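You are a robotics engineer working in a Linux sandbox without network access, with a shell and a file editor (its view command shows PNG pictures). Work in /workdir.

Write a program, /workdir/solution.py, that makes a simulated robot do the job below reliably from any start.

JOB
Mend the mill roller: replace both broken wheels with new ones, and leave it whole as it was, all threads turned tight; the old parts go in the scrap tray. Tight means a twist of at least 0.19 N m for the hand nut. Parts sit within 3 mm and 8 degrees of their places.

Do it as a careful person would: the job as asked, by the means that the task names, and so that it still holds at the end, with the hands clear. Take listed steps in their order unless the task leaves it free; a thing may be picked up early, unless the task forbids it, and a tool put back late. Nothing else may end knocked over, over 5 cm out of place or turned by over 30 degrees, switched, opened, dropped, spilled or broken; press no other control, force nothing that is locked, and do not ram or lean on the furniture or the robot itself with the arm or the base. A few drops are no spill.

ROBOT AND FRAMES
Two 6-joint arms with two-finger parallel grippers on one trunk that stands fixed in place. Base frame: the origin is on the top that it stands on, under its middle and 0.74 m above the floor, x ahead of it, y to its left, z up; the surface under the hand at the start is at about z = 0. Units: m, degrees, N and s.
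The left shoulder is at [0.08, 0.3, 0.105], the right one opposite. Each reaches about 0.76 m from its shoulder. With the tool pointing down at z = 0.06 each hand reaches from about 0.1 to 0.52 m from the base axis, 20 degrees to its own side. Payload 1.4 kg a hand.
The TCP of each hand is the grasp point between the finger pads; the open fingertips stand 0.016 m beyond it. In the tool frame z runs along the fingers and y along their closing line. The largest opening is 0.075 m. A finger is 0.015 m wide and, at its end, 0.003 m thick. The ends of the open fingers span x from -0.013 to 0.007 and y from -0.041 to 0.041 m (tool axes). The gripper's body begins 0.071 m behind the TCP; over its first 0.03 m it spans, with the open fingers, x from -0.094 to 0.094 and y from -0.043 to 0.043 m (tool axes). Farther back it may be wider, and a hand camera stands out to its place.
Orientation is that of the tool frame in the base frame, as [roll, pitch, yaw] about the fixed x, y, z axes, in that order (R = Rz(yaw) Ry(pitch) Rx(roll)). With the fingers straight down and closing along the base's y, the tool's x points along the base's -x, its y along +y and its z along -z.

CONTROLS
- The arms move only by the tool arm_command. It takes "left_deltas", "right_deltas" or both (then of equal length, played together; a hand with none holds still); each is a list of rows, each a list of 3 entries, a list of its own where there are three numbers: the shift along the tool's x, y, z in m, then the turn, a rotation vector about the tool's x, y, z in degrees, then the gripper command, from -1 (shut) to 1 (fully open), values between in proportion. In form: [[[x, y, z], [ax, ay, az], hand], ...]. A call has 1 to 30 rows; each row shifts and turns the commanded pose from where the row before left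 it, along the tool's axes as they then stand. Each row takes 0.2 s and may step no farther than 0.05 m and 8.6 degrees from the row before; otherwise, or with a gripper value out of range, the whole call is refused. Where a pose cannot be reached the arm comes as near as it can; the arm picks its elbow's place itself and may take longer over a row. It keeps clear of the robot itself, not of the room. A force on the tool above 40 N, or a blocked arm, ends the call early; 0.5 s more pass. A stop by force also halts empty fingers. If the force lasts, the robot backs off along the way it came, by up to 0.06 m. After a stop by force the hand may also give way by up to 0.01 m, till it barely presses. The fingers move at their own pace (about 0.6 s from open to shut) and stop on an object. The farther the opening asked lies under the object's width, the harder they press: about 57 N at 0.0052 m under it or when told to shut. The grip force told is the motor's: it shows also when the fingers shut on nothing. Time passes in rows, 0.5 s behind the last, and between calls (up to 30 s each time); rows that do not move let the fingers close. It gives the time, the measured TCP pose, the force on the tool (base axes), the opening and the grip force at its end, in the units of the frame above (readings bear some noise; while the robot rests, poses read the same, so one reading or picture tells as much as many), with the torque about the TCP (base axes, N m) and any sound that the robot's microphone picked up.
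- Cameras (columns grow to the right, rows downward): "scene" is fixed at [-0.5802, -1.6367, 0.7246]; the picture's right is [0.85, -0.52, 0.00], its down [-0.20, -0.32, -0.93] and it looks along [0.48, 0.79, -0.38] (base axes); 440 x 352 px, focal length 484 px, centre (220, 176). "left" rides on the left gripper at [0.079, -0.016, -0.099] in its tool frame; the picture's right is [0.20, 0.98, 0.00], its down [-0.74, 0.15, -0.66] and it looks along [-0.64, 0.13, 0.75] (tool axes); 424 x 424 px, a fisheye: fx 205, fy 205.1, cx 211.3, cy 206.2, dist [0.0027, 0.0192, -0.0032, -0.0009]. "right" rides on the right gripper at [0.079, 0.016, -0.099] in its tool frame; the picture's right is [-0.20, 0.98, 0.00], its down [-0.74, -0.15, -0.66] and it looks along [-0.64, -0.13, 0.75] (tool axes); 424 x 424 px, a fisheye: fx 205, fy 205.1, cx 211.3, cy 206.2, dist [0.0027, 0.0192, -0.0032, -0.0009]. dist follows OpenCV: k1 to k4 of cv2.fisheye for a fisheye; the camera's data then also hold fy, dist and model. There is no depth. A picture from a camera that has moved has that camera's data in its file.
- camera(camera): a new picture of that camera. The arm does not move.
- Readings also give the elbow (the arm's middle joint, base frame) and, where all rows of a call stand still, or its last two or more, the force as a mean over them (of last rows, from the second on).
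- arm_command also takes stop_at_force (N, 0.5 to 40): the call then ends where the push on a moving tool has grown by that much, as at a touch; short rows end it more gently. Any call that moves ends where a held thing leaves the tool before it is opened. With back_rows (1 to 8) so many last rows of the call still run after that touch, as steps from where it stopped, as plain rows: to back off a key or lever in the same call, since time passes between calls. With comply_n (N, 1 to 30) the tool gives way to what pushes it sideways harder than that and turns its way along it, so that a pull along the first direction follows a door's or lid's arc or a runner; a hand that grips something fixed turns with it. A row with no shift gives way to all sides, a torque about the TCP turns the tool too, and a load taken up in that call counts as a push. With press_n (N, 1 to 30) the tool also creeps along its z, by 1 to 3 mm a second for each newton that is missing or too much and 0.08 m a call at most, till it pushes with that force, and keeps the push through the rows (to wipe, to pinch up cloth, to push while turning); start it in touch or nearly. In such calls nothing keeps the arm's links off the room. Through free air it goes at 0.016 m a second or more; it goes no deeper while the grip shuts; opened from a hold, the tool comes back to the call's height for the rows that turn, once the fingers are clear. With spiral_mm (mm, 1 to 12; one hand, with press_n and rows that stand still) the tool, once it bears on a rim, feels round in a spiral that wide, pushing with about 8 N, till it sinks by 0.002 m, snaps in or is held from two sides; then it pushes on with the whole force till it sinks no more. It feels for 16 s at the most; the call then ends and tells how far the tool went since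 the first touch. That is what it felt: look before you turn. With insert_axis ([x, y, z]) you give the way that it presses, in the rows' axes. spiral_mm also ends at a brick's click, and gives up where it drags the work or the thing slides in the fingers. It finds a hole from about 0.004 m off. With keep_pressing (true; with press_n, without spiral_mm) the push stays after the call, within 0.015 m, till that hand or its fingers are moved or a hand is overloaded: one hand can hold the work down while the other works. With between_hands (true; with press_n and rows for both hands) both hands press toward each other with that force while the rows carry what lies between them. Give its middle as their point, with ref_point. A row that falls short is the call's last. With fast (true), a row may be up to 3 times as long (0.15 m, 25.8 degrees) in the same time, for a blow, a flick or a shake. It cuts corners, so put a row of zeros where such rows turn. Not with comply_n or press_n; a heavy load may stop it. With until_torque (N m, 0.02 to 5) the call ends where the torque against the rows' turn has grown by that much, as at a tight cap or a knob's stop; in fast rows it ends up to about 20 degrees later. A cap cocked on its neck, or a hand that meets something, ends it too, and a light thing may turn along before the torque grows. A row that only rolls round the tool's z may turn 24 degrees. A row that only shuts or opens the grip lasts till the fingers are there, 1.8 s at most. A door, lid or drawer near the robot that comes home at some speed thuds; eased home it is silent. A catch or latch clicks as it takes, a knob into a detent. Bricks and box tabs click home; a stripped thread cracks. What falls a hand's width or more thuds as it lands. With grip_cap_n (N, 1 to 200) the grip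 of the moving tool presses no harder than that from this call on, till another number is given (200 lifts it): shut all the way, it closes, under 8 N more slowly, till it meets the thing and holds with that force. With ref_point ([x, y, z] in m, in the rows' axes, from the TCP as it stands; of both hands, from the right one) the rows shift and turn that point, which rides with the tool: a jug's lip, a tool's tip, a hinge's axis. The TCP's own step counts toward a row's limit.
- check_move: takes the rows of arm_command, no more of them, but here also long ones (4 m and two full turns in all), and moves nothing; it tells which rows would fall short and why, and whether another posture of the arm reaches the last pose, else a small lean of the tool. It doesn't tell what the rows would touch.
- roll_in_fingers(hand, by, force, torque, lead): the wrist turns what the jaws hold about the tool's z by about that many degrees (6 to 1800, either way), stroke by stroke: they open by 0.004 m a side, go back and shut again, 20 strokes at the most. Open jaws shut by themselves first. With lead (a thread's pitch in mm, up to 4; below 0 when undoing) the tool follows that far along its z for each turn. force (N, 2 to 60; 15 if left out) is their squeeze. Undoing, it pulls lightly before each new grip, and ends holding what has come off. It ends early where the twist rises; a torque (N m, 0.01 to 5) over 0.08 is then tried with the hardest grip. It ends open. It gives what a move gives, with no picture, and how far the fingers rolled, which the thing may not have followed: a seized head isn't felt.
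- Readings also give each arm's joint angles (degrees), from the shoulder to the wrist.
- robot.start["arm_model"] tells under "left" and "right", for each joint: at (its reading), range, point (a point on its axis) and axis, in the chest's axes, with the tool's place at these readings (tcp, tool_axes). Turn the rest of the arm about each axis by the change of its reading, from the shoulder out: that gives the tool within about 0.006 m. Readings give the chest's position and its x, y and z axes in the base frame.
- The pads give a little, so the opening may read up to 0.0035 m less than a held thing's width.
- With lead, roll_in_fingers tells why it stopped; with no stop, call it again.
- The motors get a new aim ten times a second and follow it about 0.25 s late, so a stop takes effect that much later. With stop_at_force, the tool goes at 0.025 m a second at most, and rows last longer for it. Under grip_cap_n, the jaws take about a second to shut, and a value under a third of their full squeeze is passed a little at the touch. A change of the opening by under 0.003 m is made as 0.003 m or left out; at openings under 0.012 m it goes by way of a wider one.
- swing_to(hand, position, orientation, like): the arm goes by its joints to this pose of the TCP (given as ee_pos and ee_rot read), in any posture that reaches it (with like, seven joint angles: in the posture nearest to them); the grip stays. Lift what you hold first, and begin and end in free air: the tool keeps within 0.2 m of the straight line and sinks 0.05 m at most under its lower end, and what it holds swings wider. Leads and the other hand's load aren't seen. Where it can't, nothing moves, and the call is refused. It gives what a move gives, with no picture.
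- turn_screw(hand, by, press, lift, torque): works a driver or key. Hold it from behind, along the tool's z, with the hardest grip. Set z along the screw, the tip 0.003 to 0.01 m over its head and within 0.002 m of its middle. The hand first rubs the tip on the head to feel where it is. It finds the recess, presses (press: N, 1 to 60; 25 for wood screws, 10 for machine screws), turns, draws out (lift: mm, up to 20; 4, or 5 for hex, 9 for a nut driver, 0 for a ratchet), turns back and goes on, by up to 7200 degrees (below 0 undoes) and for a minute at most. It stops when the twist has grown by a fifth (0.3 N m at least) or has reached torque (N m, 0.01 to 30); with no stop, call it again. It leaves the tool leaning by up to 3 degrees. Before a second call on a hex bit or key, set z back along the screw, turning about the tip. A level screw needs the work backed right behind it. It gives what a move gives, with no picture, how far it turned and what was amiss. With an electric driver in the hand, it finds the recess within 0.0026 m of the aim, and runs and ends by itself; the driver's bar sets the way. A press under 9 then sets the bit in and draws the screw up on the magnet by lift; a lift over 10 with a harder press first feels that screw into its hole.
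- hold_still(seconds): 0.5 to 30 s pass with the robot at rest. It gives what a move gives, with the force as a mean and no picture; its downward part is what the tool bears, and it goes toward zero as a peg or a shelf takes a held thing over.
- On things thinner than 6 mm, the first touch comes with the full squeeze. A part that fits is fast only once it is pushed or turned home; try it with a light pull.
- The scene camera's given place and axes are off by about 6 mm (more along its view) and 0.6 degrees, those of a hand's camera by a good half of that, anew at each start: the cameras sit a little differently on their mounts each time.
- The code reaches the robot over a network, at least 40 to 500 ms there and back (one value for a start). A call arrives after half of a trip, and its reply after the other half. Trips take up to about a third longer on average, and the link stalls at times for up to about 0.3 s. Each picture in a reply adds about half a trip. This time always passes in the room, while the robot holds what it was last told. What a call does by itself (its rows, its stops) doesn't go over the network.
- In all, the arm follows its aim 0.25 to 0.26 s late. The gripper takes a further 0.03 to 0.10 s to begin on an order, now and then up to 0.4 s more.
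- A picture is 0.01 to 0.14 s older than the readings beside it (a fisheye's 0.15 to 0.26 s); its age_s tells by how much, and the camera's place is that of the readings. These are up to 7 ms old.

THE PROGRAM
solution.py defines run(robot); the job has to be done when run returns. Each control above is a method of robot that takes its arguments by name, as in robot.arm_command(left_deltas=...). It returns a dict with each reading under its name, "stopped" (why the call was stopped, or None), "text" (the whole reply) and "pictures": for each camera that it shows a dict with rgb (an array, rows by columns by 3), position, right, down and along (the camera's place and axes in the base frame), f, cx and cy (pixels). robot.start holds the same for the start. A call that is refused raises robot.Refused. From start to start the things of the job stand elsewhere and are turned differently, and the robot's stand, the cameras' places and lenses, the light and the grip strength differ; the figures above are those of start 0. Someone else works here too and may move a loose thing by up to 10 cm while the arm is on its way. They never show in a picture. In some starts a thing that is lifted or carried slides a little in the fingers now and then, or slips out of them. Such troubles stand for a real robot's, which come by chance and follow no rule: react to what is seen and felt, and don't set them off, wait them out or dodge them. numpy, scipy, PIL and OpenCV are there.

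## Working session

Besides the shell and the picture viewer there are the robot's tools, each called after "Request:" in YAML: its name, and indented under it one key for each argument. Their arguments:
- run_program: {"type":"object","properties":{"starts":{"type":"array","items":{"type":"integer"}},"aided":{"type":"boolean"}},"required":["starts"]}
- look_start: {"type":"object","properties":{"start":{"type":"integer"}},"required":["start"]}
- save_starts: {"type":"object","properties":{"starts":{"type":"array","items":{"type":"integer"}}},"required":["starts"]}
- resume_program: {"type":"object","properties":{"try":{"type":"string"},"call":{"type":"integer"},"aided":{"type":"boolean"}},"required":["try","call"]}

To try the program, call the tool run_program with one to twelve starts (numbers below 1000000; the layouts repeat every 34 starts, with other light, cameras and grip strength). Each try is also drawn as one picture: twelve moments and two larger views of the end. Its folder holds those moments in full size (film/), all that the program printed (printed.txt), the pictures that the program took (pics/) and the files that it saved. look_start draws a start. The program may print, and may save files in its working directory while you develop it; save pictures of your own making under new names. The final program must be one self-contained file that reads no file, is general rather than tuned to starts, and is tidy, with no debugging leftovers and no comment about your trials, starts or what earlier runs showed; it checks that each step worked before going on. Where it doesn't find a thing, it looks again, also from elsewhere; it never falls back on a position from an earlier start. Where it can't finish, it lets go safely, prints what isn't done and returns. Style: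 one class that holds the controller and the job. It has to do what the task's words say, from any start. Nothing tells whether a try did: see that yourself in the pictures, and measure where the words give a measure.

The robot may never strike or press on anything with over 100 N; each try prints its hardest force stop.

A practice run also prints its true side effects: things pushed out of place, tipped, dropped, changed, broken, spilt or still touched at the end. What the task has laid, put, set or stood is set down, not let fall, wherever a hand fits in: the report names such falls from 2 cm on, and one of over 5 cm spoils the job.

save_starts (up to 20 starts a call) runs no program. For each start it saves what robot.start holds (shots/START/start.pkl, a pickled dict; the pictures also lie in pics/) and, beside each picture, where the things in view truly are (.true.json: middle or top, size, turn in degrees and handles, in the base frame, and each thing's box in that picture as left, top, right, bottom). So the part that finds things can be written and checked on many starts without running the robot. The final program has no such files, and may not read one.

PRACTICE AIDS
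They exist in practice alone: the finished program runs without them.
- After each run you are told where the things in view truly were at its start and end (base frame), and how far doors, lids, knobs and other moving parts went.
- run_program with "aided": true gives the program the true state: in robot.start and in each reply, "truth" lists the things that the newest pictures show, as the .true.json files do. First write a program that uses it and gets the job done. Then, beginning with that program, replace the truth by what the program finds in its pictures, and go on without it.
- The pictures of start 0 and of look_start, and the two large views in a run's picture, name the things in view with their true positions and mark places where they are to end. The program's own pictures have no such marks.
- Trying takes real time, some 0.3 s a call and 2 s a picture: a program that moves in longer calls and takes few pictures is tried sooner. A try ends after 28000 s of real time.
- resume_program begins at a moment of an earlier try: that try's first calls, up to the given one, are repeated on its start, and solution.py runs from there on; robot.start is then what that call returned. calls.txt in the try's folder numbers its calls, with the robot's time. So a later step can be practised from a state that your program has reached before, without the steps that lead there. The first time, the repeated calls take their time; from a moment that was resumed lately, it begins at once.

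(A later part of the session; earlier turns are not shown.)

View /workdir/pics/t.png

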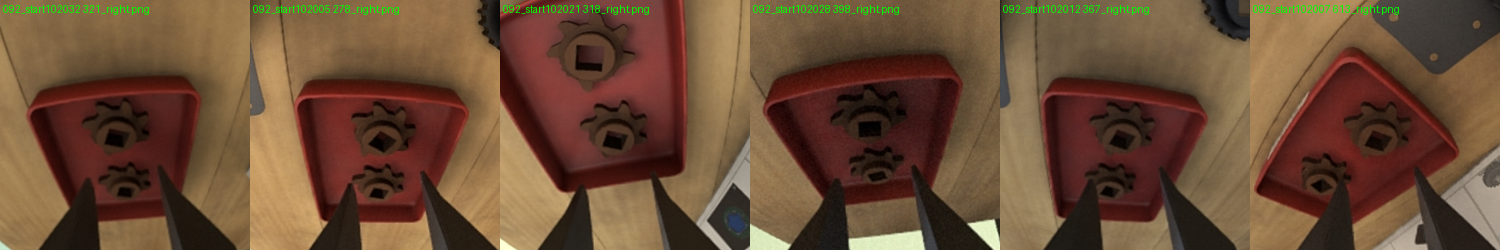

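View /workdir/runs/092_start102007/film.png

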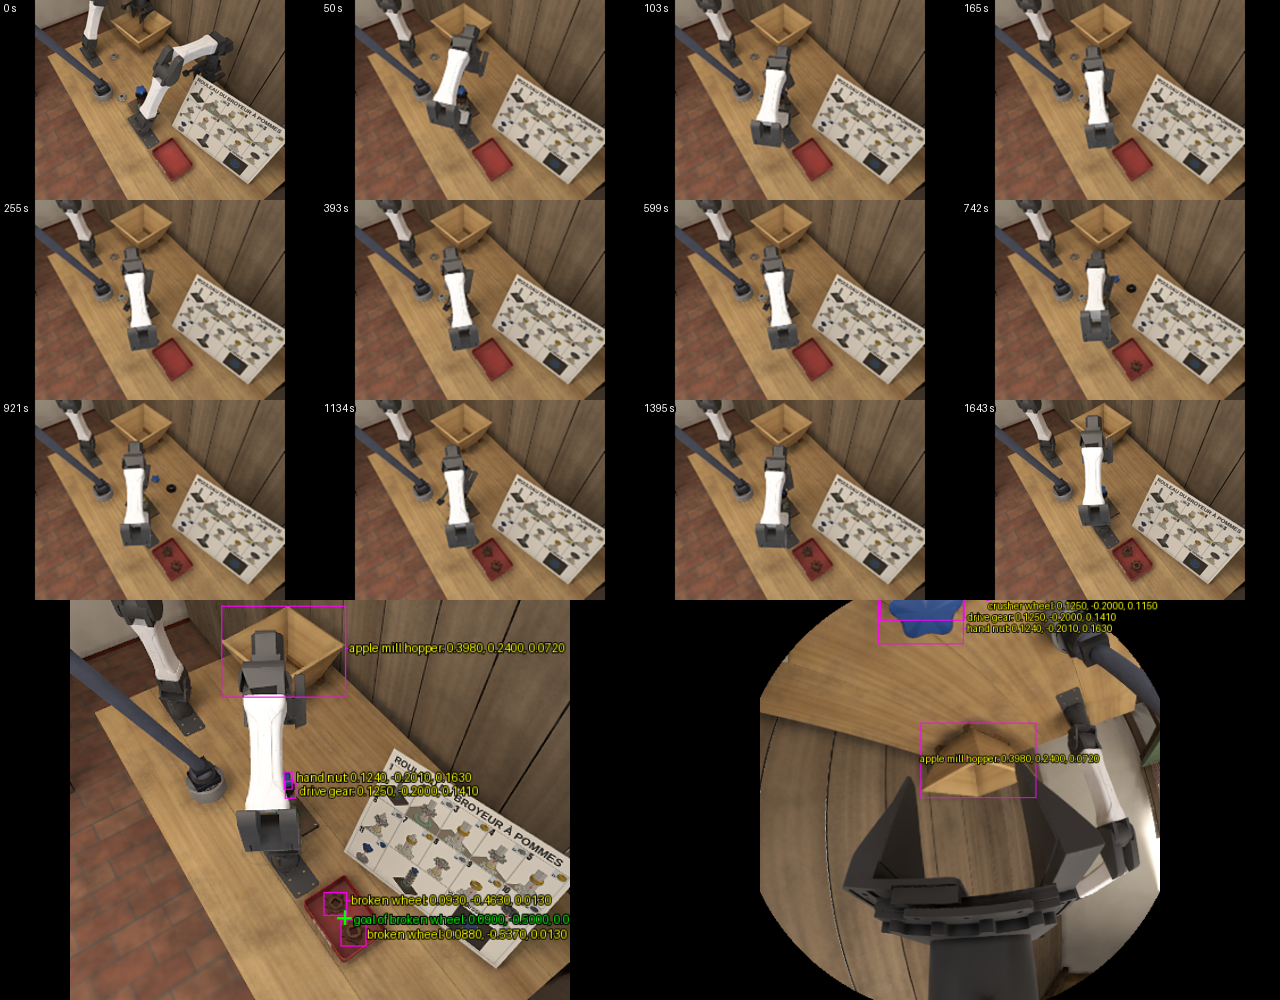

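Request:
run_program:
  starts: [102000,102003,102004,102006,102008,102009,102011,102013,102015,102016,102018,102019]

```text
start 102000: the program ran to its end; ended at 1047 s after 657 calls; force stops 0; side effects: none; picture: runs/093_start102000/film.png
truly, at the start (base frame, m): crusher wheel middle [0.225, -0.2, 0.034], turned -90.0 degrees; spacer middle [0.225, -0.2, 0.048], turned -90.0 degrees; crusher wheel middle [0.225, -0.2, 0.061], turned -90.0 degrees; spacer middle [0.225, -0.2, 0.075], turned -90.0 degrees; crusher wheel middle [0.328, -0.011, 0.009], turned 100.0 degrees; spacer middle [0.225, -0.2, 0.101], turned -90.0 degrees; crusher wheel middle [0.242, -0.338, 0.009], turned 6.0 degrees; spacer middle [0.225, -0.2, 0.128], turned -90.0 degrees; drive gear middle [0.225, -0.2, 0.141], turned -90.0 degrees; hand nut middle [0.223, -0.2, 0.163], turned -90.0 degrees; broken wheel middle [0.225, -0.2, 0.088], turned -90.0 degrees; broken wheel middle [0.225, -0.2, 0.115], turned -90.0 degrees; scrap top [0.19, -0.5, 0.004], turned -90.0 degrees; apple mill hopper middle [0.5, 0.24, 0.072], turned -82.0 degrees; leaflet middle [0.425, -0.56, 0.133], turned -101.0 degrees; scrap tray middle [0.19, -0.5, 0.015], turned -90.0 degrees
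truly, at the end (base frame, m): crusher wheel middle [0.225, -0.2, 0.034], turned -90.0 degrees; spacer middle [0.225, -0.2, 0.048], turned -90.0 degrees; crusher wheel middle [0.225, -0.2, 0.061], turned -90.0 degrees; spacer middle [0.225, -0.2, 0.075], turned -90.0 degrees; crusher wheel middle [0.225, -0.2, 0.115], turned 90.0 degrees; spacer middle [0.225, -0.2, 0.101], turned -92.0 degrees; crusher wheel middle [0.225, -0.2, 0.088], turned 90.0 degrees; spacer middle [0.225, -0.2, 0.128], turned -91.0 degrees; drive gear middle [0.225, -0.2, 0.141], turned -90.0 degrees; hand nut middle [0.223, -0.2, 0.163], turned -83.0 degrees; broken wheel middle [0.195, -0.536, 0.013], turned 153.0 degrees; broken wheel middle [0.195, -0.465, 0.013], turned 163.0 degrees; scrap top [0.19, -0.5, 0.004], turned -90.0 degrees; scrap tray middle [0.19, -0.5, 0.015], turned -90.0 degrees; apple mill hopper middle [0.5, 0.24, 0.072], turned -82.0 degrees
The roller is mended.

start 102003: the program ran to its end; ended at 1068 s after 573 calls; force stops 0; side effects: none; picture: runs/093_start102003/film.png
truly, at the start (base frame, m): crusher wheel middle [0.225, -0.2, 0.034], turned -90.0 degrees; crusher wheel middle [0.225, -0.2, 0.061], turned -90.0 degrees; crusher wheel middle [0.104, -0.154, 0.009], turned 36.0 degrees; crusher wheel middle [0.174, -0.007, 0.009], turned 112.0 degrees; drive gear middle [0.225, -0.2, 0.141], turned -90.0 degrees; hand nut middle [0.223, -0.2, 0.163], turned -90.0 degrees; broken wheel middle [0.225, -0.2, 0.088], turned -90.0 degrees; broken wheel middle [0.225, -0.2, 0.115], turned -90.0 degrees; scrap top [0.19, -0.5, 0.004], turned -90.0 degrees; leaflet middle [0.412, -0.419, 0.133], turned -99.0 degrees; apple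 mill hopper middle [0.5, 0.24, 0.072], turned -82.0 degrees; scrap tray middle [0.19, -0.5, 0.015], turned -90.0 degrees
truly, at the end (base frame, m): crusher wheel middle [0.225, -0.2, 0.034], turned -90.0 degrees; crusher wheel middle [0.225, -0.2, 0.061], turned -90.0 degrees; crusher wheel middle [0.225, -0.2, 0.115], turned 0.0 degrees; crusher wheel middle [0.225, -0.2, 0.088], turned 90.0 degrees; drive gear middle [0.225, -0.2, 0.141], turned -89.0 degrees; hand nut middle [0.224, -0.201, 0.163], turned -35.0 degrees; leaflet middle [0.412, -0.419, 0.133], turned -99.0 degrees; scrap tray middle [0.19, -0.5, 0.015], turned -90.0 degrees; apple mill hopper middle [0.5, 0.24, 0.072], turned -82.0 degrees
Trying again: the spacer is not seen where it was
The roller is mended.

start 102004: the program ran to its end; ended at 931 s after 502 calls; force stops 0; side effects: none; picture: runs/093_start102004/film.png
truly, at the start (base frame, m): crusher wheel middle [0.225, -0.15, 0.034], turned -90.0 degrees; crusher wheel middle [0.225, -0.15, 0.061], turned -90.0 degrees; crusher wheel middle [0.11, -0.088, 0.009], turned -43.0 degrees; crusher wheel middle [0.317, 0.017, 0.009], turned -148.0 degrees; drive gear middle [0.225, -0.15, 0.141], turned -90.0 degrees; hand nut middle [0.223, -0.15, 0.163], turned -90.0 degrees; broken wheel middle [0.225, -0.15, 0.088], turned -90.0 degrees; broken wheel middle [0.225, -0.15, 0.115], turned -90.0 degrees; scrap top [0.19, -0.45, 0.004], turned -90.0 degrees; leaflet middle [0.499, -0.35, 0.133], turned -97.0 degrees; apple mill hopper middle [0.5, 0.29, 0.072], turned -82.0 degrees; scrap tray middle [0.19, -0.45, 0.015], turned -90.0 degrees
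truly, at the end (base frame, m): crusher wheel middle [0.225, -0.15, 0.034], turned -90.0 degrees; crusher wheel middle [0.225, -0.15, 0.061], turned -90.0 degrees; crusher wheel middle [0.225, -0.15, 0.115], turned -91.0 degrees; crusher wheel middle [0.225, -0.15, 0.088], turned 180.0 degrees; drive gear middle [0.225, -0.15, 0.141], turned -90.0 degrees; hand nut middle [0.224, -0.151, 0.163], turned -49.0 degrees; broken wheel middle [0.191, -0.414, 0.013], turned 140.0 degrees; broken wheel middle [0.191, -0.486, 0.013], turned 156.0 degrees; scrap top [0.19, -0.45, 0.004], turned -90.0 degrees; scrap tray middle [0.19, -0.45, 0.015], turned -90.0 degrees; leaflet middle [0.499, -0.35, 0.133], turned -97.0 degrees; apple mill hopper middle [0.5, 0.29, 0.072], turned -82.0 degrees
Trying again: the gear slipped out of the fingers
The roller is mended.

start 102006: the program ran to its end; ended at 1182 s after 580 calls; force stops 0; side effects: none; picture: runs/093_start102006/film.png
truly, at the start (base frame, m): crusher wheel middle [0.225, -0.2, 0.034], turned -90.0 degrees; spacer middle [0.225, -0.2, 0.048], turned -90.0 degrees; crusher wheel middle [0.225, -0.2, 0.061], turned -90.0 degrees; spacer middle [0.225, -0.2, 0.075], turned -90.0 degrees; crusher wheel middle [0.31, 0.032, 0.009], turned 36.0 degrees; crusher wheel middle [0.209, -0.031, 0.009], turned 178.0 degrees; spacer middle [0.225, -0.2, 0.128], turned -90.0 degrees; drive gear middle [0.225, -0.2, 0.141], turned -90.0 degrees; hand nut middle [0.223, -0.2, 0.163], turned -90.0 degrees; broken wheel middle [0.225, -0.2, 0.088], turned -90.0 degrees; broken wheel middle [0.225, -0.2, 0.115], turned -90.0 degrees; scrap top [0.19, -0.5, 0.004], turned -90.0 degrees; apple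 mill hopper middle [0.5, 0.24, 0.072], turned -82.0 degrees; leaflet middle [0.451, -0.502, 0.133], turned -111.0 degrees; scrap tray middle [0.19, -0.5, 0.015], turned -90.0 degrees
truly, at the end (base frame, m): crusher wheel middle [0.225, -0.2, 0.034], turned -90.0 degrees; spacer middle [0.225, -0.2, 0.048], turned -90.0 degrees; crusher wheel middle [0.225, -0.2, 0.061], turned -90.0 degrees; spacer middle [0.225, -0.2, 0.075], turned -90.0 degrees; crusher wheel middle [0.225, -0.2, 0.088], turned -1.0 degrees; spacer middle [0.225, -0.2, 0.101], turned -89.0 degrees; crusher wheel middle [0.225, -0.2, 0.115], turned 179.0 degrees; spacer middle [0.225, -0.2, 0.128], turned -90.0 degrees; drive gear middle [0.225, -0.2, 0.141], turned -89.0 degrees; hand nut middle [0.225, -0.202, 0.163], turned 13.0 degrees; broken wheel middle [0.194, -0.535, 0.013], turned 152.0 degrees; broken wheel middle [0.19, -0.464, 0.013], turned 166.0 degrees; scrap tray middle [0.19, -0.5, 0.015], turned -90.0 degrees; leaflet middle [0.451, -0.502, 0.133], turned -111.0 degrees; apple mill hopper middle [0.5, 0.24, 0.072], turned -82.0 degrees
The roller is mended.

start 102008: the program ran to its end; ended at 1173 s after 698 calls; force stops 0; side effects: none; picture: runs/093_start102008/film.png
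truly, at the start (base frame, m): crusher wheel middle [0.225, -0.2, 0.034], turned -90.0 degrees; spacer middle [0.225, -0.2, 0.048], turned -90.0 degrees; crusher wheel middle [0.225, -0.2, 0.061], turned -90.0 degrees; spacer middle [0.225, -0.2, 0.075], turned -90.0 degrees; crusher wheel middle [0.227, -0.082, 0.009], turned -102.0 degrees; spacer middle [0.225, -0.2, 0.101], turned -90.0 degrees; crusher wheel middle [0.368, -0.108, 0.009], turned -62.0 degrees; spacer middle [0.225, -0.2, 0.128], turned -90.0 degrees; drive gear middle [0.225, -0.2, 0.141], turned -90.0 degrees; hand nut middle [0.223, -0.2, 0.163], turned -90.0 degrees; broken wheel middle [0.225, -0.2, 0.088], turned -90.0 degrees; broken wheel middle [0.225, -0.2, 0.115], turned -90.0 degrees; apple mill hopper middle [0.5, 0.24, 0.072], turned -82.0 degrees; leaflet middle [0.479, -0.425, 0.133], turned -107.0 degrees; scrap tray middle [0.19, -0.5, 0.015], turned -90.0 degrees
truly, at the end (base frame, m): crusher wheel middle [0.225, -0.2, 0.034], turned -90.0 degrees; spacer middle [0.225, -0.2, 0.048], turned -90.0 degrees; crusher wheel middle [0.225, -0.2, 0.061], turned -90.0 degrees; spacer middle [0.225, -0.2, 0.075], turned -90.0 degrees; crusher wheel middle [0.225, -0.2, 0.115], turned -90.0 degrees; spacer middle [0.225, -0.2, 0.101], turned -91.0 degrees; crusher wheel middle [0.225, -0.2, 0.088], turned -90.0 degrees; spacer middle [0.225, -0.2, 0.128], turned -90.0 degrees; drive gear middle [0.225, -0.2, 0.141], turned -89.0 degrees; hand nut middle [0.223, -0.2, 0.163], turned -91.0 degrees; broken wheel middle [0.194, -0.467, 0.013], turned 161.0 degrees; broken wheel middle [0.194, -0.536, 0.013], turned 167.0 degrees; leaflet middle [0.479, -0.425, 0.133], turned -107.0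 degrees; scrap tray middle [0.19, -0.5, 0.015], turned -90.0 degrees; apple mill hopper middle [0.5, 0.24, 0.072], turned -82.0 degrees
The roller is mended.

start 102009: the program ran to its end; ended at 1080 s after 591 calls; force stops 0; side effects: none; picture: runs/093_start102009/film.png
truly, at the start (base frame, m): crusher wheel middle [0.225, -0.2, 0.034], turned -90.0 degrees; spacer middle [0.225, -0.2, 0.048], turned -90.0 degrees; crusher wheel middle [0.225, -0.2, 0.061], turned -90.0 degrees; spacer middle [0.225, -0.2, 0.075], turned -90.0 degrees; crusher wheel middle [0.118, -0.147, 0.009], turned 56.0 degrees; spacer middle [0.225, -0.2, 0.101], turned -90.0 degrees; crusher wheel middle [0.184, 0.027, 0.009], turned 29.0 degrees; spacer middle [0.225, -0.2, 0.128], turned -90.0 degrees; drive gear middle [0.225, -0.2, 0.141], turned -90.0 degrees; hand nut middle [0.223, -0.2, 0.163], turned -90.0 degrees; broken wheel middle [0.225, -0.2, 0.088], turned -90.0 degrees; broken wheel middle [0.225, -0.2, 0.115], turned -90.0 degrees; apple mill hopper middle [0.5, 0.24, 0.072], turned -82.0 degrees; leaflet middle [0.49, -0.498, 0.133], turned -91.0 degrees; scrap tray middle [0.19, -0.5, 0.015], turned -90.0 degrees
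truly, at the end (base frame, m): crusher wheel middle [0.225, -0.2, 0.034], turned -90.0 degrees; spacer middle [0.225, -0.2, 0.048], turned -90.0 degrees; crusher wheel middle [0.225, -0.2, 0.061], turned -90.0 degrees; spacer middle [0.225, -0.2, 0.075], turned -90.0 degrees; crusher wheel middle [0.225, -0.2, 0.088], turned 0.0 degrees; spacer middle [0.225, -0.2, 0.101], turned -91.0 degrees; crusher wheel middle [0.225, -0.2, 0.115], turned 0.0 degrees; spacer middle [0.225, -0.2, 0.128], turned -90.0 degrees; drive gear middle [0.225, -0.2, 0.141], turned -90.0 degrees; hand nut middle [0.224, -0.202, 0.163], turned -26.0 degrees; scrap tray middle [0.19, -0.5, 0.015], turned -90.0 degrees; leaflet middle [0.49, -0.498, 0.133], turned -91.0 degrees; apple mill hopper middle [0.5, 0.24, 0.072], turned -82.0 degrees
Trying again: the broken wheel slipped out of the fingers
Trying again: the broken wheel slipped out of the fingers
The roller is mended.

start 102011: the program ran to its end; ended at 1041 s after 557 calls; force stops 0; side effects: none; picture: runs/093_start102011/film.png
truly, at the start (base frame, m): crusher wheel middle [0.225, -0.2, 0.034], turned -90.0 degrees; crusher wheel middle [0.225, -0.2, 0.061], turned -90.0 degrees; crusher wheel middle [0.067, 0.118, 0.009], turned -62.0 degrees; crusher wheel middle [0.427, -0.098, 0.009], turned -23.0 degrees; drive gear middle [0.225, -0.2, 0.141], turned -90.0 degrees; hand nut middle [0.223, -0.2, 0.163], turned -90.0 degrees; broken wheel middle [0.225, -0.2, 0.088], turned -90.0 degrees; broken wheel middle [0.225, -0.2, 0.115], turned -90.0 degrees; scrap top [0.19, -0.5, 0.004], turned -90.0 degrees; apple mill hopper middle [0.5, 0.24, 0.072], turned -82.0 degrees; leaflet middle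 [0.435, -0.526, 0.133], turned -111.0 degrees; scrap tray middle [0.19, -0.5, 0.015], turned -90.0 degrees
truly, at the end (base frame, m): crusher wheel middle [0.225, -0.2, 0.034], turned -90.0 degrees; crusher wheel middle [0.225, -0.2, 0.061], turned -90.0 degrees; crusher wheel middle [0.225, -0.2, 0.088], turned -180.0 degrees; crusher wheel middle [0.225, -0.2, 0.115], turned 0.0 degrees; drive gear middle [0.225, -0.2, 0.141], turned -89.0 degrees; hand nut middle [0.225, -0.202, 0.163], turned -14.0 degrees; broken wheel middle [0.198, -0.539, 0.013], turned 152.0 degrees; broken wheel middle [0.198, -0.464, 0.013], turned 163.0 degrees; scrap top [0.19, -0.5, 0.004], turned -90.0 degrees; scrap tray middle [0.19, -0.5, 0.015], turned -90.0 degrees; leaflet middle [0.435, -0.526, 0.133], turned -111.0 degrees; apple mill hopper middle [0.5, 0.24, 0.072], turned -82.0 degrees
The roller is mended.

start 102013: the program ran to its end; ended at 719 s after 410 calls; force stops 0; side effects: none; picture: runs/093_start102013/film.png
truly, at the start (base frame, m): crusher wheel middle [0.225, -0.15, 0.034], turned -90.0 degrees; spacer middle [0.225, -0.15, 0.048], turned -90.0 degrees; crusher wheel middle [0.225, -0.15, 0.061], turned -90.0 degrees; spacer middle [0.225, -0.15, 0.075], turned -90.0 degrees; crusher wheel middle [0.218, -0.016, 0.009], turned 90.0 degrees; spacer middle [0.225, -0.15, 0.101], turned -90.0 degrees; crusher wheel middle [0.275, 0.156, 0.009], turned 74.0 degrees; spacer middle [0.225, -0.15, 0.128], turned -90.0 degrees; drive gear middle [0.225, -0.15, 0.141], turned -90.0 degrees; hand nut middle [0.223, -0.15, 0.163], turned -90.0 degrees; broken wheel middle [0.225, -0.15, 0.088], turned -90.0 degrees; broken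 wheel middle [0.225, -0.15, 0.115], turned -90.0 degrees; scrap top [0.19, -0.45, 0.004], turned -90.0 degrees; apple mill hopper middle [0.5, 0.29, 0.072], turned -82.0 degrees; leaflet middle [0.447, -0.473, 0.133], turned -76.0 degrees; scrap tray middle [0.19, -0.45, 0.015], turned -90.0 degrees
truly, at the end (base frame, m): crusher wheel middle [0.225, -0.15, 0.035], turned -90.0 degrees; spacer middle [0.225, -0.15, 0.048], turned -90.0 degrees; crusher wheel middle [0.225, -0.15, 0.061], turned -90.0 degrees; spacer middle [0.225, -0.15, 0.075], turned -90.0 degrees; crusher wheel middle [0.249, -0.059, 0.01], turned 40.0 degrees; spacer middle [0.225, -0.15, 0.102], turned -90.0 degrees; crusher wheel middle [0.225, -0.15, 0.088], turned 90.0 degrees; spacer middle [0.134, -0.047, 0.005], turned -42.0 degrees; drive gear middle [0.312, -0.007, 0.008], turned -98.0 degrees; hand nut middle [0.378, -0.08, 0.014], turned 141.0 degrees; broken wheel middle [0.194, -0.414, 0.013], turned 156.0 degrees; broken wheel middle [0.193, -0.484, 0.013], turned 157.0 degrees; scrap top [0.19, -0.45, 0.004], turned -90.0 degrees; scrap tray middle [0.19, -0.45, 0.015], turned -90.0 degrees; apple mill hopper middle [0.5, 0.29, 0.072], turned -82.0 degrees; leaflet middle [0.447, -0.473, 0.133], turned -76.0 degrees
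Trying again: the new wheel slipped out of the fingers
Trying again: the new wheel can't be reached
Trying again: the new wheel can't be reached
Trying again: the new wheel can't be reached
Trying again: the new wheel can't be reached
Trying again: the new wheel can't be reached
Trying again: the new wheel can't be reached
Trying again: the new wheel can't be reached
Trying again: the new wheel can't be reached
Trying again: the new wheel can't be reached
Trying again: the new wheel can't be reached
Trying again: the new wheel can't be reached
Not done: put on the new wheel, put on the spacer, put on the gear, put on the hand nut.

start 102015: the program ran to its end; ended at 1138 s after 570 calls; force stops 0; side effects: none; picture: runs/093_start102015/film.png
truly, at the start (base frame, m): crusher wheel middle [0.225, -0.2, 0.034], turned -90.0 degrees; crusher wheel middle [0.225, -0.2, 0.061], turned -90.0 degrees; crusher wheel middle [0.173, -0.074, 0.009], turned -34.0 degrees; crusher wheel middle [0.326, 0.019, 0.009], turned 35.0 degrees; drive gear middle [0.225, -0.2, 0.141], turned -90.0 degrees; hand nut middle [0.223, -0.2, 0.163], turned -90.0 degrees; broken wheel middle [0.225, -0.2, 0.088], turned -90.0 degrees; broken wheel middle [0.225, -0.2, 0.115], turned -90.0 degrees; apple mill hopper middle [0.5, 0.24, 0.072], turned -82.0 degrees; leaflet middle [0.464, -0.431, 0.133], turned -97.0 degrees; scrap tray middle [0.19, -0.5, 0.015], turned -90.0 degrees
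truly, at the end (base frame, m): crusher wheel middle [0.225, -0.2, 0.034], turned -90.0 degrees; crusher wheel middle [0.225, -0.2, 0.061], turned -90.0 degrees; crusher wheel middle [0.225, -0.2, 0.115], turned -90.0 degrees; crusher wheel middle [0.225, -0.2, 0.088], turned 0.0 degrees; drive gear middle [0.225, -0.2, 0.141], turned -90.0 degrees; hand nut middle [0.224, -0.201, 0.163], turned -53.0 degrees; broken wheel middle [0.193, -0.468, 0.013], turned 156.0 degrees; broken wheel middle [0.191, -0.539, 0.013], turned 156.0 degrees; scrap top [0.19, -0.5, 0.004], turned -90.0 degrees; leaflet middle [0.464, -0.431, 0.133], turned -97.0 degrees; scrap tray middle [0.19, -0.5, 0.015], turned -90.0 degrees; apple mill hopper middle [0.5, 0.24, 0.072], turned -82.0 degrees
The roller is mended.

start 102016: the program ran to its end; ended at 1173 s after 574 calls; force stops 0; side effects: none; picture: runs/093_start102016/film.png
truly, at the start (base frame, m): crusher wheel middle [0.225, -0.2, 0.034], turned -90.0 degrees; crusher wheel middle [0.225, -0.2, 0.061], turned -90.0 degrees; crusher wheel middle [0.154, -0.053, 0.009], turned -32.0 degrees; crusher wheel middle [0.123, -0.166, 0.009], turned 18.0 degrees; drive gear middle [0.225, -0.2, 0.141], turned -90.0 degrees; hand nut middle [0.223, -0.2, 0.163], turned -90.0 degrees; broken wheel middle [0.225, -0.2, 0.088], turned -90.0 degrees; broken wheel middle [0.225, -0.2, 0.115], turned -90.0 degrees; scrap top [0.19, -0.5, 0.004], turned -90.0 degrees; leaflet middle [0.429, -0.423, 0.133], turned -102.0 degrees; apple mill hopper middle [0.5, 0.24, 0.072], turned -82.0 degrees; scrap tray middle [0.19, -0.5, 0.015], turned -90.0 degrees
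truly, at the end (base frame, m): crusher wheel middle [0.225, -0.2, 0.034], turned -90.0 degrees; crusher wheel middle [0.225, -0.2, 0.061], turned -90.0 degrees; crusher wheel middle [0.225, -0.2, 0.088], turned -90.0 degrees; crusher wheel middle [0.225, -0.2, 0.115], turned 0.0 degrees; drive gear middle [0.225, -0.2, 0.141], turned -89.0 degrees; hand nut middle [0.224, -0.199, 0.163], turned -126.0 degrees; broken wheel middle [0.191, -0.536, 0.013], turned 133.0 degrees; broken wheel middle [0.193, -0.466, 0.013], turned 143.0 degrees; scrap top [0.19, -0.5, 0.004], turned -90.0 degrees; leaflet middle [0.429, -0.423, 0.133], turned -102.0 degrees; scrap tray middle [0.19, -0.5, 0.015], turned -90.0 degrees; apple mill hopper middle [0.5, 0.24, 0.072], turned -82.0 degrees
The roller is mended.

start 102018: the program ran to its end; ended at 1008 s after 577 calls; force stops 0; side effects: none; picture: runs/093_start102018/film.png
truly, at the start (base frame, m): crusher wheel middle [0.225, -0.2, 0.034], turned -90.0 degrees; crusher wheel middle [0.225, -0.2, 0.061], turned -90.0 degrees; crusher wheel middle [0.134, -0.204, 0.009], turned -57.0 degrees; crusher wheel middle [0.27, -0.032, 0.009], turned 5.0 degrees; drive gear middle [0.225, -0.2, 0.141], turned -90.0 degrees; hand nut middle [0.223, -0.2, 0.163], turned -90.0 degrees; broken wheel middle [0.225, -0.2, 0.088], turned -90.0 degrees; broken wheel middle [0.225, -0.2, 0.115], turned -90.0 degrees; scrap top [0.19, -0.5, 0.004], turned -90.0 degrees; apple mill hopper middle [0.5, 0.24, 0.072], turned -82.0 degrees; leaflet middle [0.422, -0.554, 0.133], turned -75.0 degrees; scrap tray middle [0.19, -0.5, 0.015], turned -90.0 degrees
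truly, at the end (base frame, m): crusher wheel middle [0.225, -0.2, 0.034], turned -90.0 degrees; crusher wheel middle [0.225, -0.2, 0.061], turned -90.0 degrees; crusher wheel middle [0.225, -0.2, 0.088], turned -90.0 degrees; crusher wheel middle [0.225, -0.2, 0.115], turned 0.0 degrees; drive gear middle [0.225, -0.2, 0.141], turned -89.0 degrees; hand nut middle [0.224, -0.202, 0.163], turned -29.0 degrees; broken wheel middle [0.193, -0.469, 0.013], turned 157.0 degrees; broken wheel middle [0.193, -0.54, 0.013], turned 164.0 degrees; scrap tray middle [0.19, -0.5, 0.015], turned -90.0 degrees; apple mill hopper middle [0.5, 0.24, 0.072], turned -82.0 degrees; leaflet middle [0.421, -0.555, 0.133], turned -74.0 degrees
Trying again: the arm does not get to a pose
The roller is mended.

start 102019: the program ran to its end; ended at 1004 s after 590 calls; force stops 0; side effects: none; picture: runs/093_start102019/film.png
truly, at the start (base frame, m): crusher wheel middle [0.225, -0.2, 0.034], turned -90.0 degrees; crusher wheel middle [0.225, -0.2, 0.061], turned -90.0 degrees; crusher wheel middle [0.312, -0.021, 0.009], turned -42.0 degrees; crusher wheel middle [0.176, 0.021, 0.009], turned -148.0 degrees; drive gear middle [0.225, -0.2, 0.141], turned -90.0 degrees; hand nut middle [0.223, -0.2, 0.163], turned -90.0 degrees; broken wheel middle [0.225, -0.2, 0.088], turned -90.0 degrees; broken wheel middle [0.225, -0.2, 0.115], turned -90.0 degrees; scrap top [0.19, -0.5, 0.004], turned -90.0 degrees; leaflet middle [0.428, -0.457, 0.133], turned -103.0 degrees; apple mill hopper middle [0.5, 0.24, 0.072], turned -82.0 degrees; scrap tray middle [0.19, -0.5, 0.015], turned -90.0 degrees
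truly, at the end (base frame, m): crusher wheel middle [0.225, -0.2, 0.034], turned -90.0 degrees; crusher wheel middle [0.225, -0.2, 0.061], turned -90.0 degrees; crusher wheel middle [0.225, -0.2, 0.088], turned -1.0 degrees; crusher wheel middle [0.225, -0.2, 0.115], turned -180.0 degrees; drive gear middle [0.225, -0.2, 0.141], turned -89.0 degrees; hand nut middle [0.224, -0.201, 0.163], turned -34.0 degrees; leaflet middle [0.428, -0.457, 0.133], turned -103.0 degrees; scrap tray middle [0.19, -0.5, 0.015], turned -90.0 degrees
Trying again: the broken wheel slipped out of the fingers
Trying again: the new wheel is not seen where it was
The roller is mended.
```

View /workdir/runs/093_start102013/film.png

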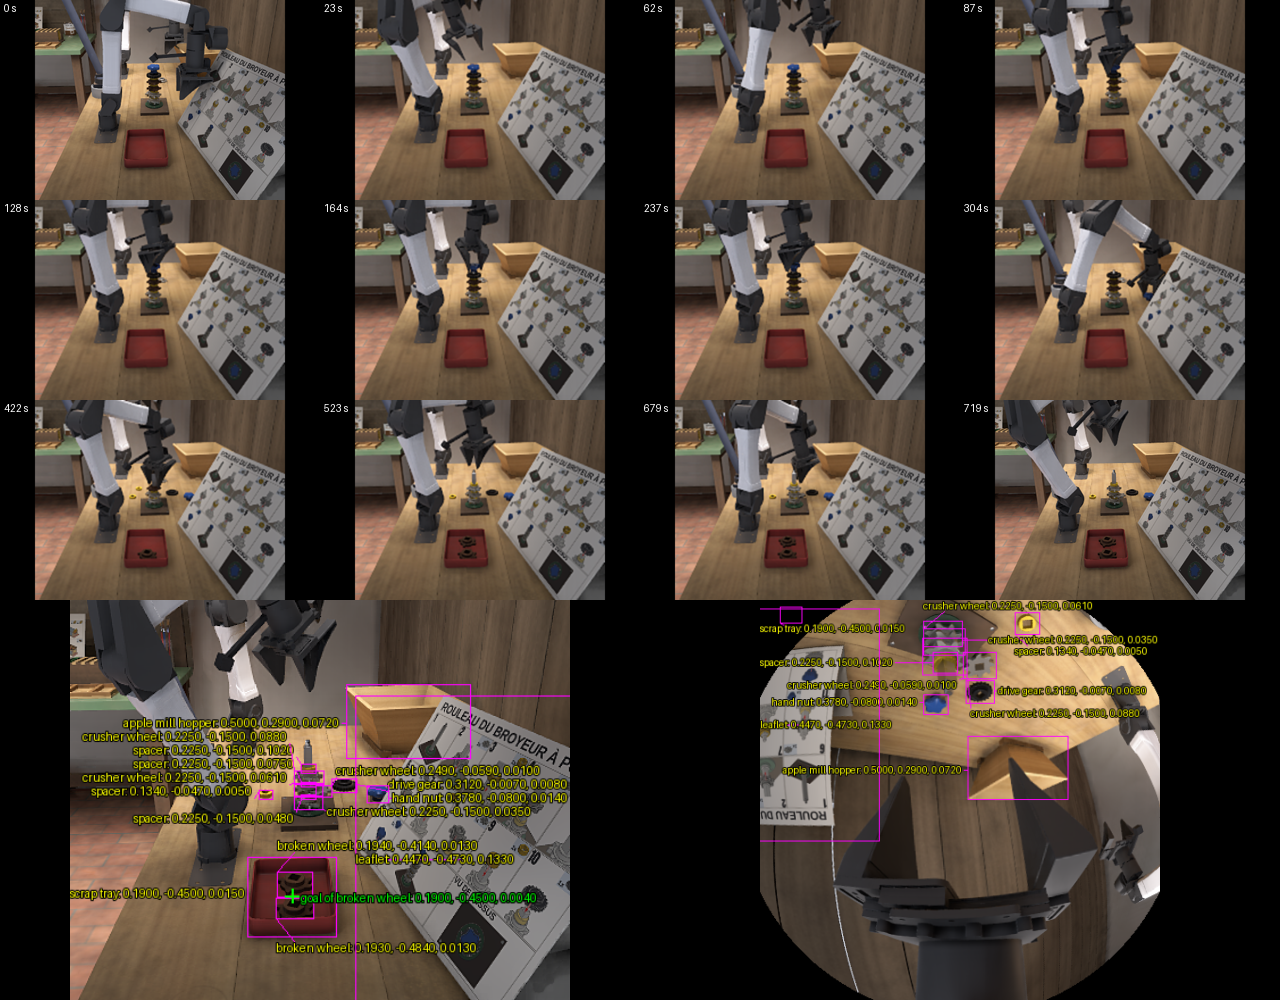

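```bash
cd /workdir && wc -l src/*; cat src/a_*.py src/b_*.py | head -520
```

```text
  200 src/a_geometry.py
  212 src/b_edges.py
  194 src/c_models.py
  207 src/cc_colours.py
   67 src/cd_calibration.py
  172 src/d_space.py
  250 src/e_motion.py
  169 src/f_seeing.py
  502 src/g_job.py
 1973 total
"""Mend the mill roller: take it apart, scrap the two broken wheels, build it up with new ones.

The arms' readings are some millimetres and degrees off, so each arm is calibrated against what
its hand camera sees, and every grasp and insertion is aimed by fitting part outlines to pictures.
Lengths are in metres and angles in degrees; a pose is a pair (position, rotation matrix).
"""
import heapq
import math
from functools import partial
from types import SimpleNamespace

import cv2
import numpy as np
from scipy import ndimage
from scipy.spatial.transform import Rotation

MM = 1e-3
UP = np.array([0.0, 0.0, 1.0])
STILL = (np.zeros(3), np.zeros(3))

# The robot.
HANDS = ("left", "right")
INWARD = {"left": -1, "right": 1}
FOOT = {"left": np.array([0.06, 0.3, 0.0]), "right": np.array([0.06, -0.3, 0.0])}
SHOULDER = np.array([0.02, 0.0, 0.105])
UPPER_ARM = np.array([0.0, 0.0, 0.264])
FOREARM = np.array([0.245, 0.0, 0.06])
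WRIST = np.array([0.0, 0.0, -0.074])
HAND = np.array([-0.044, 0.0, -0.1663])
HAND_WEIGHT = np.array([-0.044, 0.0, -0.075])
JOINT_YIELD = np.array([1.5, 2.9, 5.0, 20.0])
POINT_DOWN = np.diag([-1.0, 1.0, -1.0])
JOINT_MIN = np.array([-148.0, -88.0, 28.0, -88.0, 2.0, -118.0])
JOINT_MAX = np.array([173.0, 118.0, 175.0, 88.0, 178.0, 118.0])
FULL_GAP = 0.075
TIP = 0.016
FINGER = MM * np.array([[-56.3, 3.0, -40.0], [-6.4, 0.1, 16.0], [6.3, 0.5, 16.0],
                        [6.1, 3.2, 16.0], [6.2, 7.9, -11.0], [6.0, 24.9, -51.4]])
# An arm's errors: six joint zeros, the foot's shift (mm) and tilt, the camera's shift (mm) and turn,
# and how much more than JOINT_YIELD the four loaded joints give.
ERROR_SPREAD = np.r_[0.3, 1.5, 1.5, 2.5, 2.0, 3.0, 1, 1, 3, 1.0, 1.5, 4, 3, 5, [0.25] * 3, [0.25] * 4]


# ---------------------------------------------------------------- poses and arm kinematics

def turn(vector):
    return Rotation.from_rotvec(vector, degrees=True).as_matrix()


def turn_vector(rotation):
    return Rotation.from_matrix(rotation).as_rotvec(degrees=True)


def about_x(angle):
    c, s = math.cos(math.radians(angle)), math.sin(math.radians(angle))
    return np.array([[1, 0, 0], [0, c, -s], [0, s, c]])


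def about_y(angle):
    c, s = math.cos(math.radians(angle)), math.sin(math.radians(angle))
    return np.array([[c, 0, s], [0, 1, 0], [-s, 0, c]])


def about_z(angle):
    c, s = math.cos(math.radians(angle)), math.sin(math.radians(angle))
    return np.array([[c, -s, 0], [s, c, 0], [0, 0, 1]])


def wrap(angle, period=360.0):
    return (angle + period / 2) % period - period / 2


def bearing(vector):
    return math.degrees(math.atan2(vector[1], vector[0]))


def compose(a, b):
    return a[0] + a[1] @ b[0], a[1] @ b[1]


def invert(a):
    return -a[1].T @ a[0], a[1].T


def shifted(pose, shift):
    return pose[0] + shift, pose[1]


def nudged(pose, x):
    """The pose moved by x[:3] (mm) and turned by x[3:], both along its own axes."""
    return compose(pose, (MM * x[:3], turn(x[3:])))


def level_pose(point, yaw=0.0, height=0.0):
    return np.array([point[0], point[1], height]), about_z(yaw)


def yaw_of(pose):
    return bearing(pose[1][:, 0])


def levelled(pose, height=None):
    return level_pose(pose[0], yaw_of(pose), pose[0][2] if height is None else height)


def heading_of(tool):
    return bearing(tool[1][:, 1]) - 90


def attitude(heading, lean):
    """Fingers down, leaning toward the heading; they close level and across it."""
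    return about_z(heading) @ about_y(-lean) @ POINT_DOWN


def arm_chain(hand, q):
    """Shoulder, elbow, wrist and the tool's pose for six joint angles."""
    side = INWARD[hand]
    frame = about_z(side * q[0])
    shoulder = FOOT[hand] + frame @ SHOULDER
    elbow = shoulder + frame @ about_y(q[1]) @ UPPER_ARM
    wrist = elbow + frame @ about_y(q[1] + q[2] - 90) @ FOREARM
    frame = frame @ about_y(q[1] + q[2] + q[3] - 180)
    palm = frame @ about_x(-side * (q[4] - 90)) @ about_z(-side * q[5])
    return shoulder, elbow, wrist, (wrist + frame @ WRIST + palm @ HAND, palm @ POINT_DOWN)


def joint_angles(hand, pose):
    """The elbow-up joint angles for a tool pose; beyond the arm's length, those that stretch toward it."""
    side = INWARD[hand]
    palm = pose[1] @ POINT_DOWN
    centre = pose[0] - palm @ HAND - FOOT[hand]
    swing = bearing(centre)
    pitch, sway, roll = Rotation.from_matrix(about_z(-swing) @ palm).as_euler("YXZ", degrees=True)
    x, _, z = about_z(-swing) @ centre - about_y(pitch) @ WRIST - SHOULDER
    upper, fore = UPPER_ARM[2], np.linalg.norm(FOREARM)
    cosine = min(max((x * x + z * z - upper ** 2 - fore ** 2) / (2 * upper * fore), -1), 1)
    bend = math.acos(cosine)
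    lift = math.degrees(math.atan2(x, z) - math.atan2(fore * math.sin(bend), upper + fore * cosine))
    elbow = math.degrees(bend + math.atan2(FOREARM[2], FOREARM[0]))
    return np.array([side * swing, lift, elbow, pitch + 180 - lift - elbow, 90 - side * sway, -side * roll])


def joint_margin(q):
    """Degrees left to the nearest joint limit."""
    return min((q - JOINT_MIN).min(), (JOINT_MAX - q).min())


def foot_error(hand, error):
    tilt = about_x(error[9]) @ about_y(error[10])
    return FOOT[hand] - tilt @ FOOT[hand] + MM * error[6:9], tilt


def joint_errors(hand, q, error):
    """True minus read joint angles: the zeros are off, and the joints yield to the arm's weight."""
    shoulder, elbow, wrist, (tcp, axes) = arm_chain(hand, q)
    outward, sideways, _ = about_z(INWARD[hand] * q[0]).T
    palm = tcp + axes @ HAND_WEIGHT
    loads = np.array([(palm + 0.6 * wrist + elbow - 2.6 * shoulder) @ outward,
                      (palm + 0.6 * wrist - 1.6 * elbow) @ outward,
                      (palm - wrist) @ outward, (palm - wrist) @ sideways * INWARD[hand]])
    return error[:6] + np.r_[0, JOINT_YIELD * (1 + error[17:21]) * loads, 0]


def true_tool(hand, q, error):
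    return compose(foot_error(hand, error), arm_chain(hand, q + joint_errors(hand, q, error))[3])


def motor_angles(hand, pose, error):
    """The joint readings at which the tool truly has this pose."""
    q = joint_angles(hand, compose(invert(foot_error(hand, error)), pose))
    return q - joint_errors(hand, q - joint_errors(hand, q, error), error)


def azimuth(hand, point):
    return bearing(point - FOOT[hand])


def sweep(hand, start, goal, stride):
    """The poses after start on the way to goal; azimuth, reach and attitude change evenly."""
    first, last = azimuth(hand, start[0]), azimuth(hand, goal[0])
    a, b = swung(start, FOOT[hand], -first), swung(goal, FOOT[hand], -last)
    spin = turn_vector(a[1].T @ b[1])
    arc = math.radians(last - first) * (max(a[0][0], b[0][0]) - FOOT[hand][0])
    length = math.hypot(np.linalg.norm(b[0] - a[0]), arc)
    angle = np.linalg.norm(a[1] @ spin + (last - first) * UP)
    count = max(1, math.ceil(max(length / stride, angle / 7.5)))
    return [swung((a[0] + share * (b[0] - a[0]), a[1] @ turn(share * spin)), FOOT[hand], first + share * (last - first))
            for share in np.arange(1, count + 1) / count]


def apart(a, b):
    """Distance and angle between two poses."""
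    return np.linalg.norm(a[0] - b[0]), np.linalg.norm(turn_vector(a[1].T @ b[1]))


def swung(pose, centre, angle):
    """The pose turned about the vertical through centre."""
    return centre + about_z(angle) @ (pose[0] - centre), about_z(angle) @ pose[1]


# ---------------------------------------------------------------- pictures and edge fitting

def camera_pose(picture):
    axes = np.stack([picture["right"], picture["down"], picture["along"]], 1)
    return np.array(picture["position"]), Rotation.from_matrix(axes).as_matrix()


def true_mount(view, error):
    return nudged(view.mount, np.r_[view.mount[1].T @ error[11:14], error[14:17]])


def true_camera(view, error):
    return compose(true_tool(view.hand, view.q, error), true_mount(view, error))


def project(view, points):
    """Pixels of points given in the camera's axes."""
    radius = np.hypot(points[..., 0], points[..., 1]) + 1e-12
    angle = np.minimum(np.arctan2(radius, points[..., 2]), 1.4)
    bent = angle * np.polyval([*view.dist[::-1], 1.0], angle * angle)
    return view.centre + view.focal * points[..., :2] * (bent / radius)[..., None]


def pixels(view, camera, points):
    return project(view, (points - camera[0]) @ camera[1])


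def sight_lines(view, camera, uv):
    offset = (np.asarray(uv, float) - view.centre) / view.focal
    bent = np.linalg.norm(offset, axis=-1, keepdims=True) + 1e-12
    angle = bent
    for _ in range(8):
        angle = bent / np.polyval([*view.dist[::-1], 1.0], angle * angle)
    return np.concatenate([offset / bent * np.sin(angle), np.cos(angle)], -1) @ camera[1].T


def on_level(view, camera, uv, height):
    ray = sight_lines(view, camera, uv)
    return camera[0] + ray * ((height - camera[0][2]) / np.minimum(ray[..., 2:], -1e-6))


def all_pixels(view):
    return grid(np.arange(view.rgb.shape[0]), np.arange(view.rgb.shape[1]))[:, ::-1].reshape(*view.rgb.shape[:2], 2)


def lens_mask(view):
    uv = all_pixels(view)
    size = np.array(view.rgb.shape[1::-1])
    return (np.linalg.norm(uv - size / 2, axis=-1) < 0.525 * size[0]) & ((uv > 3) & (uv < size - 4)).all(-1)


def open_mask(view, error):
    """The pixels that show the room and not the hand."""
    mount = true_mount(view, error)
    rays = sight_lines(view, mount, all_pixels(view)[::4, ::4])
    hand = np.kron(rays[..., 2] < -0.6 * rays[..., 0], np.ones((4, 4))).astype(np.uint8)
    corners = np.concatenate([FINGER, FINGER * [1, 0, 1], MM * np.array([[-75, 0, -60], [6, 27, -60]])])
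    for side in (-1, 1):
        uv = pixels(view, mount, (corners + [0, view.gap / 2, 0]) * [1, side, 1])
        cv2.fillConvexPoly(hand, cv2.convexHull(np.rint(uv).astype(np.int32)), 1)
    return lens_mask(view) & (cv2.dilate(hand, np.ones((5, 5), np.uint8)) == 0)


def sample(image, uv):
    height, width = image.shape[:2]
    u, v = np.clip(uv[..., 0], 0, width - 1.001), np.clip(uv[..., 1], 0, height - 1.001)
    column, row = u.astype(int), v.astype(int)
    a, b = (u - column)[..., None], (v - row)[..., None]
    return ((image[row, column] * (1 - a) + image[row, column + 1] * a) * (1 - b)
            + (image[row + 1, column] * (1 - a) + image[row + 1, column + 1] * a) * b)


def within(mask, uv):
    column, row = np.rint(uv[..., 0]).astype(int), np.rint(uv[..., 1]).astype(int)
    inside = (column >= 0) & (row >= 0) & (column < mask.shape[1]) & (row < mask.shape[0])
    return inside & mask[row * inside, column * inside]


def edges(points, tangents, contrast, keep=True, tag=""):
    """Edge samples. Outside is to the right of the tangent as the camera sees it; contrast is
    the colour change expected from inside to outside, or zeros for any change."""
    points = np.asarray(points, float)
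    keep = np.broadcast_to(keep, len(points))
    return SimpleNamespace(points=points[keep], tangents=np.broadcast_to(tangents, points.shape)[keep],
                           contrast=np.broadcast_to(contrast, points.shape)[keep],
                           tags=np.full(keep.sum(), tag, object))


def joined(*groups):
    return SimpleNamespace(**{name: np.concatenate([getattr(group, name) for group in groups])
                              for name in ("points", "tangents", "contrast", "tags")})


def edge_pixels(view, camera, outline):
    """Where the edge samples lie in the picture, and their outward normals there."""
    uv = pixels(view, camera, outline.points)
    along = pixels(view, camera, outline.points + 1e-4 * outline.tangents) - uv
    along /= np.linalg.norm(along, axis=1, keepdims=True) + 1e-12
    return uv, along[:, ::-1] * [-1, 1]


def edge_strengths(view, uv, normals, contrast, steps):
    """How strongly the colour changes as expected, at each step along each normal."""
    across = normals[:, ::-1] * [1, -1]
    spots = (uv[:, None, None] + steps[None, :, None, None] * normals[:, None, None]
             + np.array([-0.7, 0, 0.7])[None, None, :, None] * across[:, None, None])
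    profile = sample(view.rgb, spots).mean(2)
    slope = 2 * ndimage.gaussian_filter1d(profile, 1.2, axis=1, order=1)
    signed = (slope * contrast[:, None]).sum(-1)
    strength = np.where(contrast.any(1)[:, None], signed, np.linalg.norm(slope, axis=-1))
    return strength / (profile.mean((1, 2))[:, None] + 20)


def match_edges(view, camera, outline, reach, usable):
    """Finds each edge sample in the picture, within reach pixels of where it is expected."""
    uv, normals = edge_pixels(view, camera, outline)
    shown = within(usable, uv)
    uv, normals = uv[shown], normals[shown]
    steps = np.arange(-reach - 2, reach + 2.01, 0.5)
    strength = edge_strengths(view, uv, normals, outline.contrast[shown], steps)
    score = strength * np.exp(-0.5 * (steps / reach) ** 2)
    score[:, :4] = score[:, -4:] = -1
    rows, best = np.arange(len(uv)), score.argmax(1)
    before, peak, after = strength[rows, best - 1], strength[rows, best], strength[rows, best + 1]
    offset = 0.5 * (before - after) / np.minimum(before - 2 * peak + after, -1e-9)
    found = (np.abs(offset) <= 1) & (peak > 0.025)
    return SimpleNamespace(points=outline.points[shown], normals=normals, tags=outline.tags[shown],
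                           uv=uv + (steps[best] + 0.5 * np.clip(offset, -1, 1))[:, None] * normals,
                           weights=found * np.clip(peak / 0.08, 0, 1))


def misfit(view, camera, match):
    return ((pixels(view, camera, match.points) - match.uv) * match.normals).sum(1)


def fit_edges(sights, x, spread, reaches, prior=None):
    """Adjusts x so that model outlines fall on the pictures' edges.

    A sight is (view, camera, outline, usable): camera(x) is the camera's pose in the model's
    frame, outline(eye) the edges seen from there, usable the pixels that may show them.
    """
    x, spread = np.array(x, float), np.asarray(spread, float)
    prior = x.copy() if prior is None else prior
    for reach in reaches:
        matches = [match_edges(view, camera(x), outline(camera(x)[0]), reach, usable)
                   for view, camera, outline, usable in sights]
        trust = np.concatenate([match.weights for match in matches])

        def misfits(y):
            return np.concatenate([misfit(view, camera(y), match)
                                   for (view, camera, _, _), match in zip(sights, matches)])

        errors = misfits(x)
        slopes = np.stack([misfits(x + step) - errors for step in 0.01 * np.diag(spread)], 1) / 0.01
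        step = np.zeros(len(x))
        for scale in (0.6 * reach, 0.4 * reach, 0.25 * reach, 0.2 * reach):
            weights = trust / (1 + ((errors + slopes @ step) / scale) ** 2) / 0.5 ** 2
            stiffness = slopes.T @ (weights[:, None] * slopes) + np.eye(len(x))
            step = -np.linalg.solve(stiffness, slopes.T @ (weights * errors) + (x - prior) / spread)
        x += step * spread
    errors = misfits(x)
    good = (np.abs(errors) < 0.7) & (trust > 0)
    tags = np.concatenate([match.tags for match in matches])
    return SimpleNamespace(x=x, good=int(good.sum()), share=good.sum() / max(len(good), 1),
                           shares={tag: good[tags == tag].mean() for tag in set(tags)},
                           spread=spread * np.sqrt(np.diag(np.linalg.inv(stiffness))), matches=matches)


def fit_pose(view, camera, outline, pose, spread, usable, reaches=(3, 2, 2)):
    """Refines the pose of one thing in one picture."""
    fit = fit_edges([(view, lambda x: compose(invert(nudged(pose, x)), camera), outline, usable)],
                    np.zeros(6), spread, reaches)
    fit.pose = nudged(pose, fit.x)
    return fit


def search_pose(view, camera, outline, pose, shifts, turns, usable, blur=1.2):
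    """Of all these turns about the thing's z and shifts, the pose whose outline fits best."""
    smooth = cv2.GaussianBlur(view.rgb.astype(np.float32), (0, 0), blur)
    level = smooth.mean(2, keepdims=True) + 20
    slopes = np.dstack([np.gradient(smooth, axis=1) / level, np.gradient(smooth, axis=0) / level])
    results = []
    for angle in turns:
        turned = pose[0], pose[1] @ about_z(angle)
        local = compose(invert(turned), camera)
        model = outline(local[0])
        normals = edge_pixels(view, local, model)[1]
        uv = pixels(view, local, model.points[None] + shifts[:, None])
        found = sample(slopes, uv)
        slope = found[..., :3] * normals[:, :1] + found[..., 3:] * normals[:, 1:]
        strength = np.where(model.contrast.any(1), (slope * model.contrast).sum(-1), np.linalg.norm(slope, axis=-1))
        scores = (np.clip(strength / 0.15, -1, 1) * within(usable, uv)).mean(1)
        results.append((scores.max(), shifted(turned, turned[1] @ shifts[scores.argmax()])))
    return max(results, key=lambda result: result[0])[1]


def best_fit(view, outline, poses, shifts, swing, spread, alike):
    """The best fit of an outline within these shifts and this swing of one of the poses.

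    Of the turns at which a part looks alike, the one at which its bore fits too is taken.
    """
    poses = [search_pose(view, view.camera, outline, pose, shifts, around(swing, 3), view.usable) for pose in poses]
    return max((fit_pose(view, view.camera, outline, compose(pose, level_pose((0, 0), angle)), spread, view.usable)
                for pose in poses for angle in alike), key=lambda fit: fit.good)


def grid(*axes):
    return np.stack(np.meshgrid(*axes, indexing="ij"), -1).reshape(-1, len(axes))


def around(span, step):
    return step * np.arange(-round(span / step), round(span / step) + 1)
```

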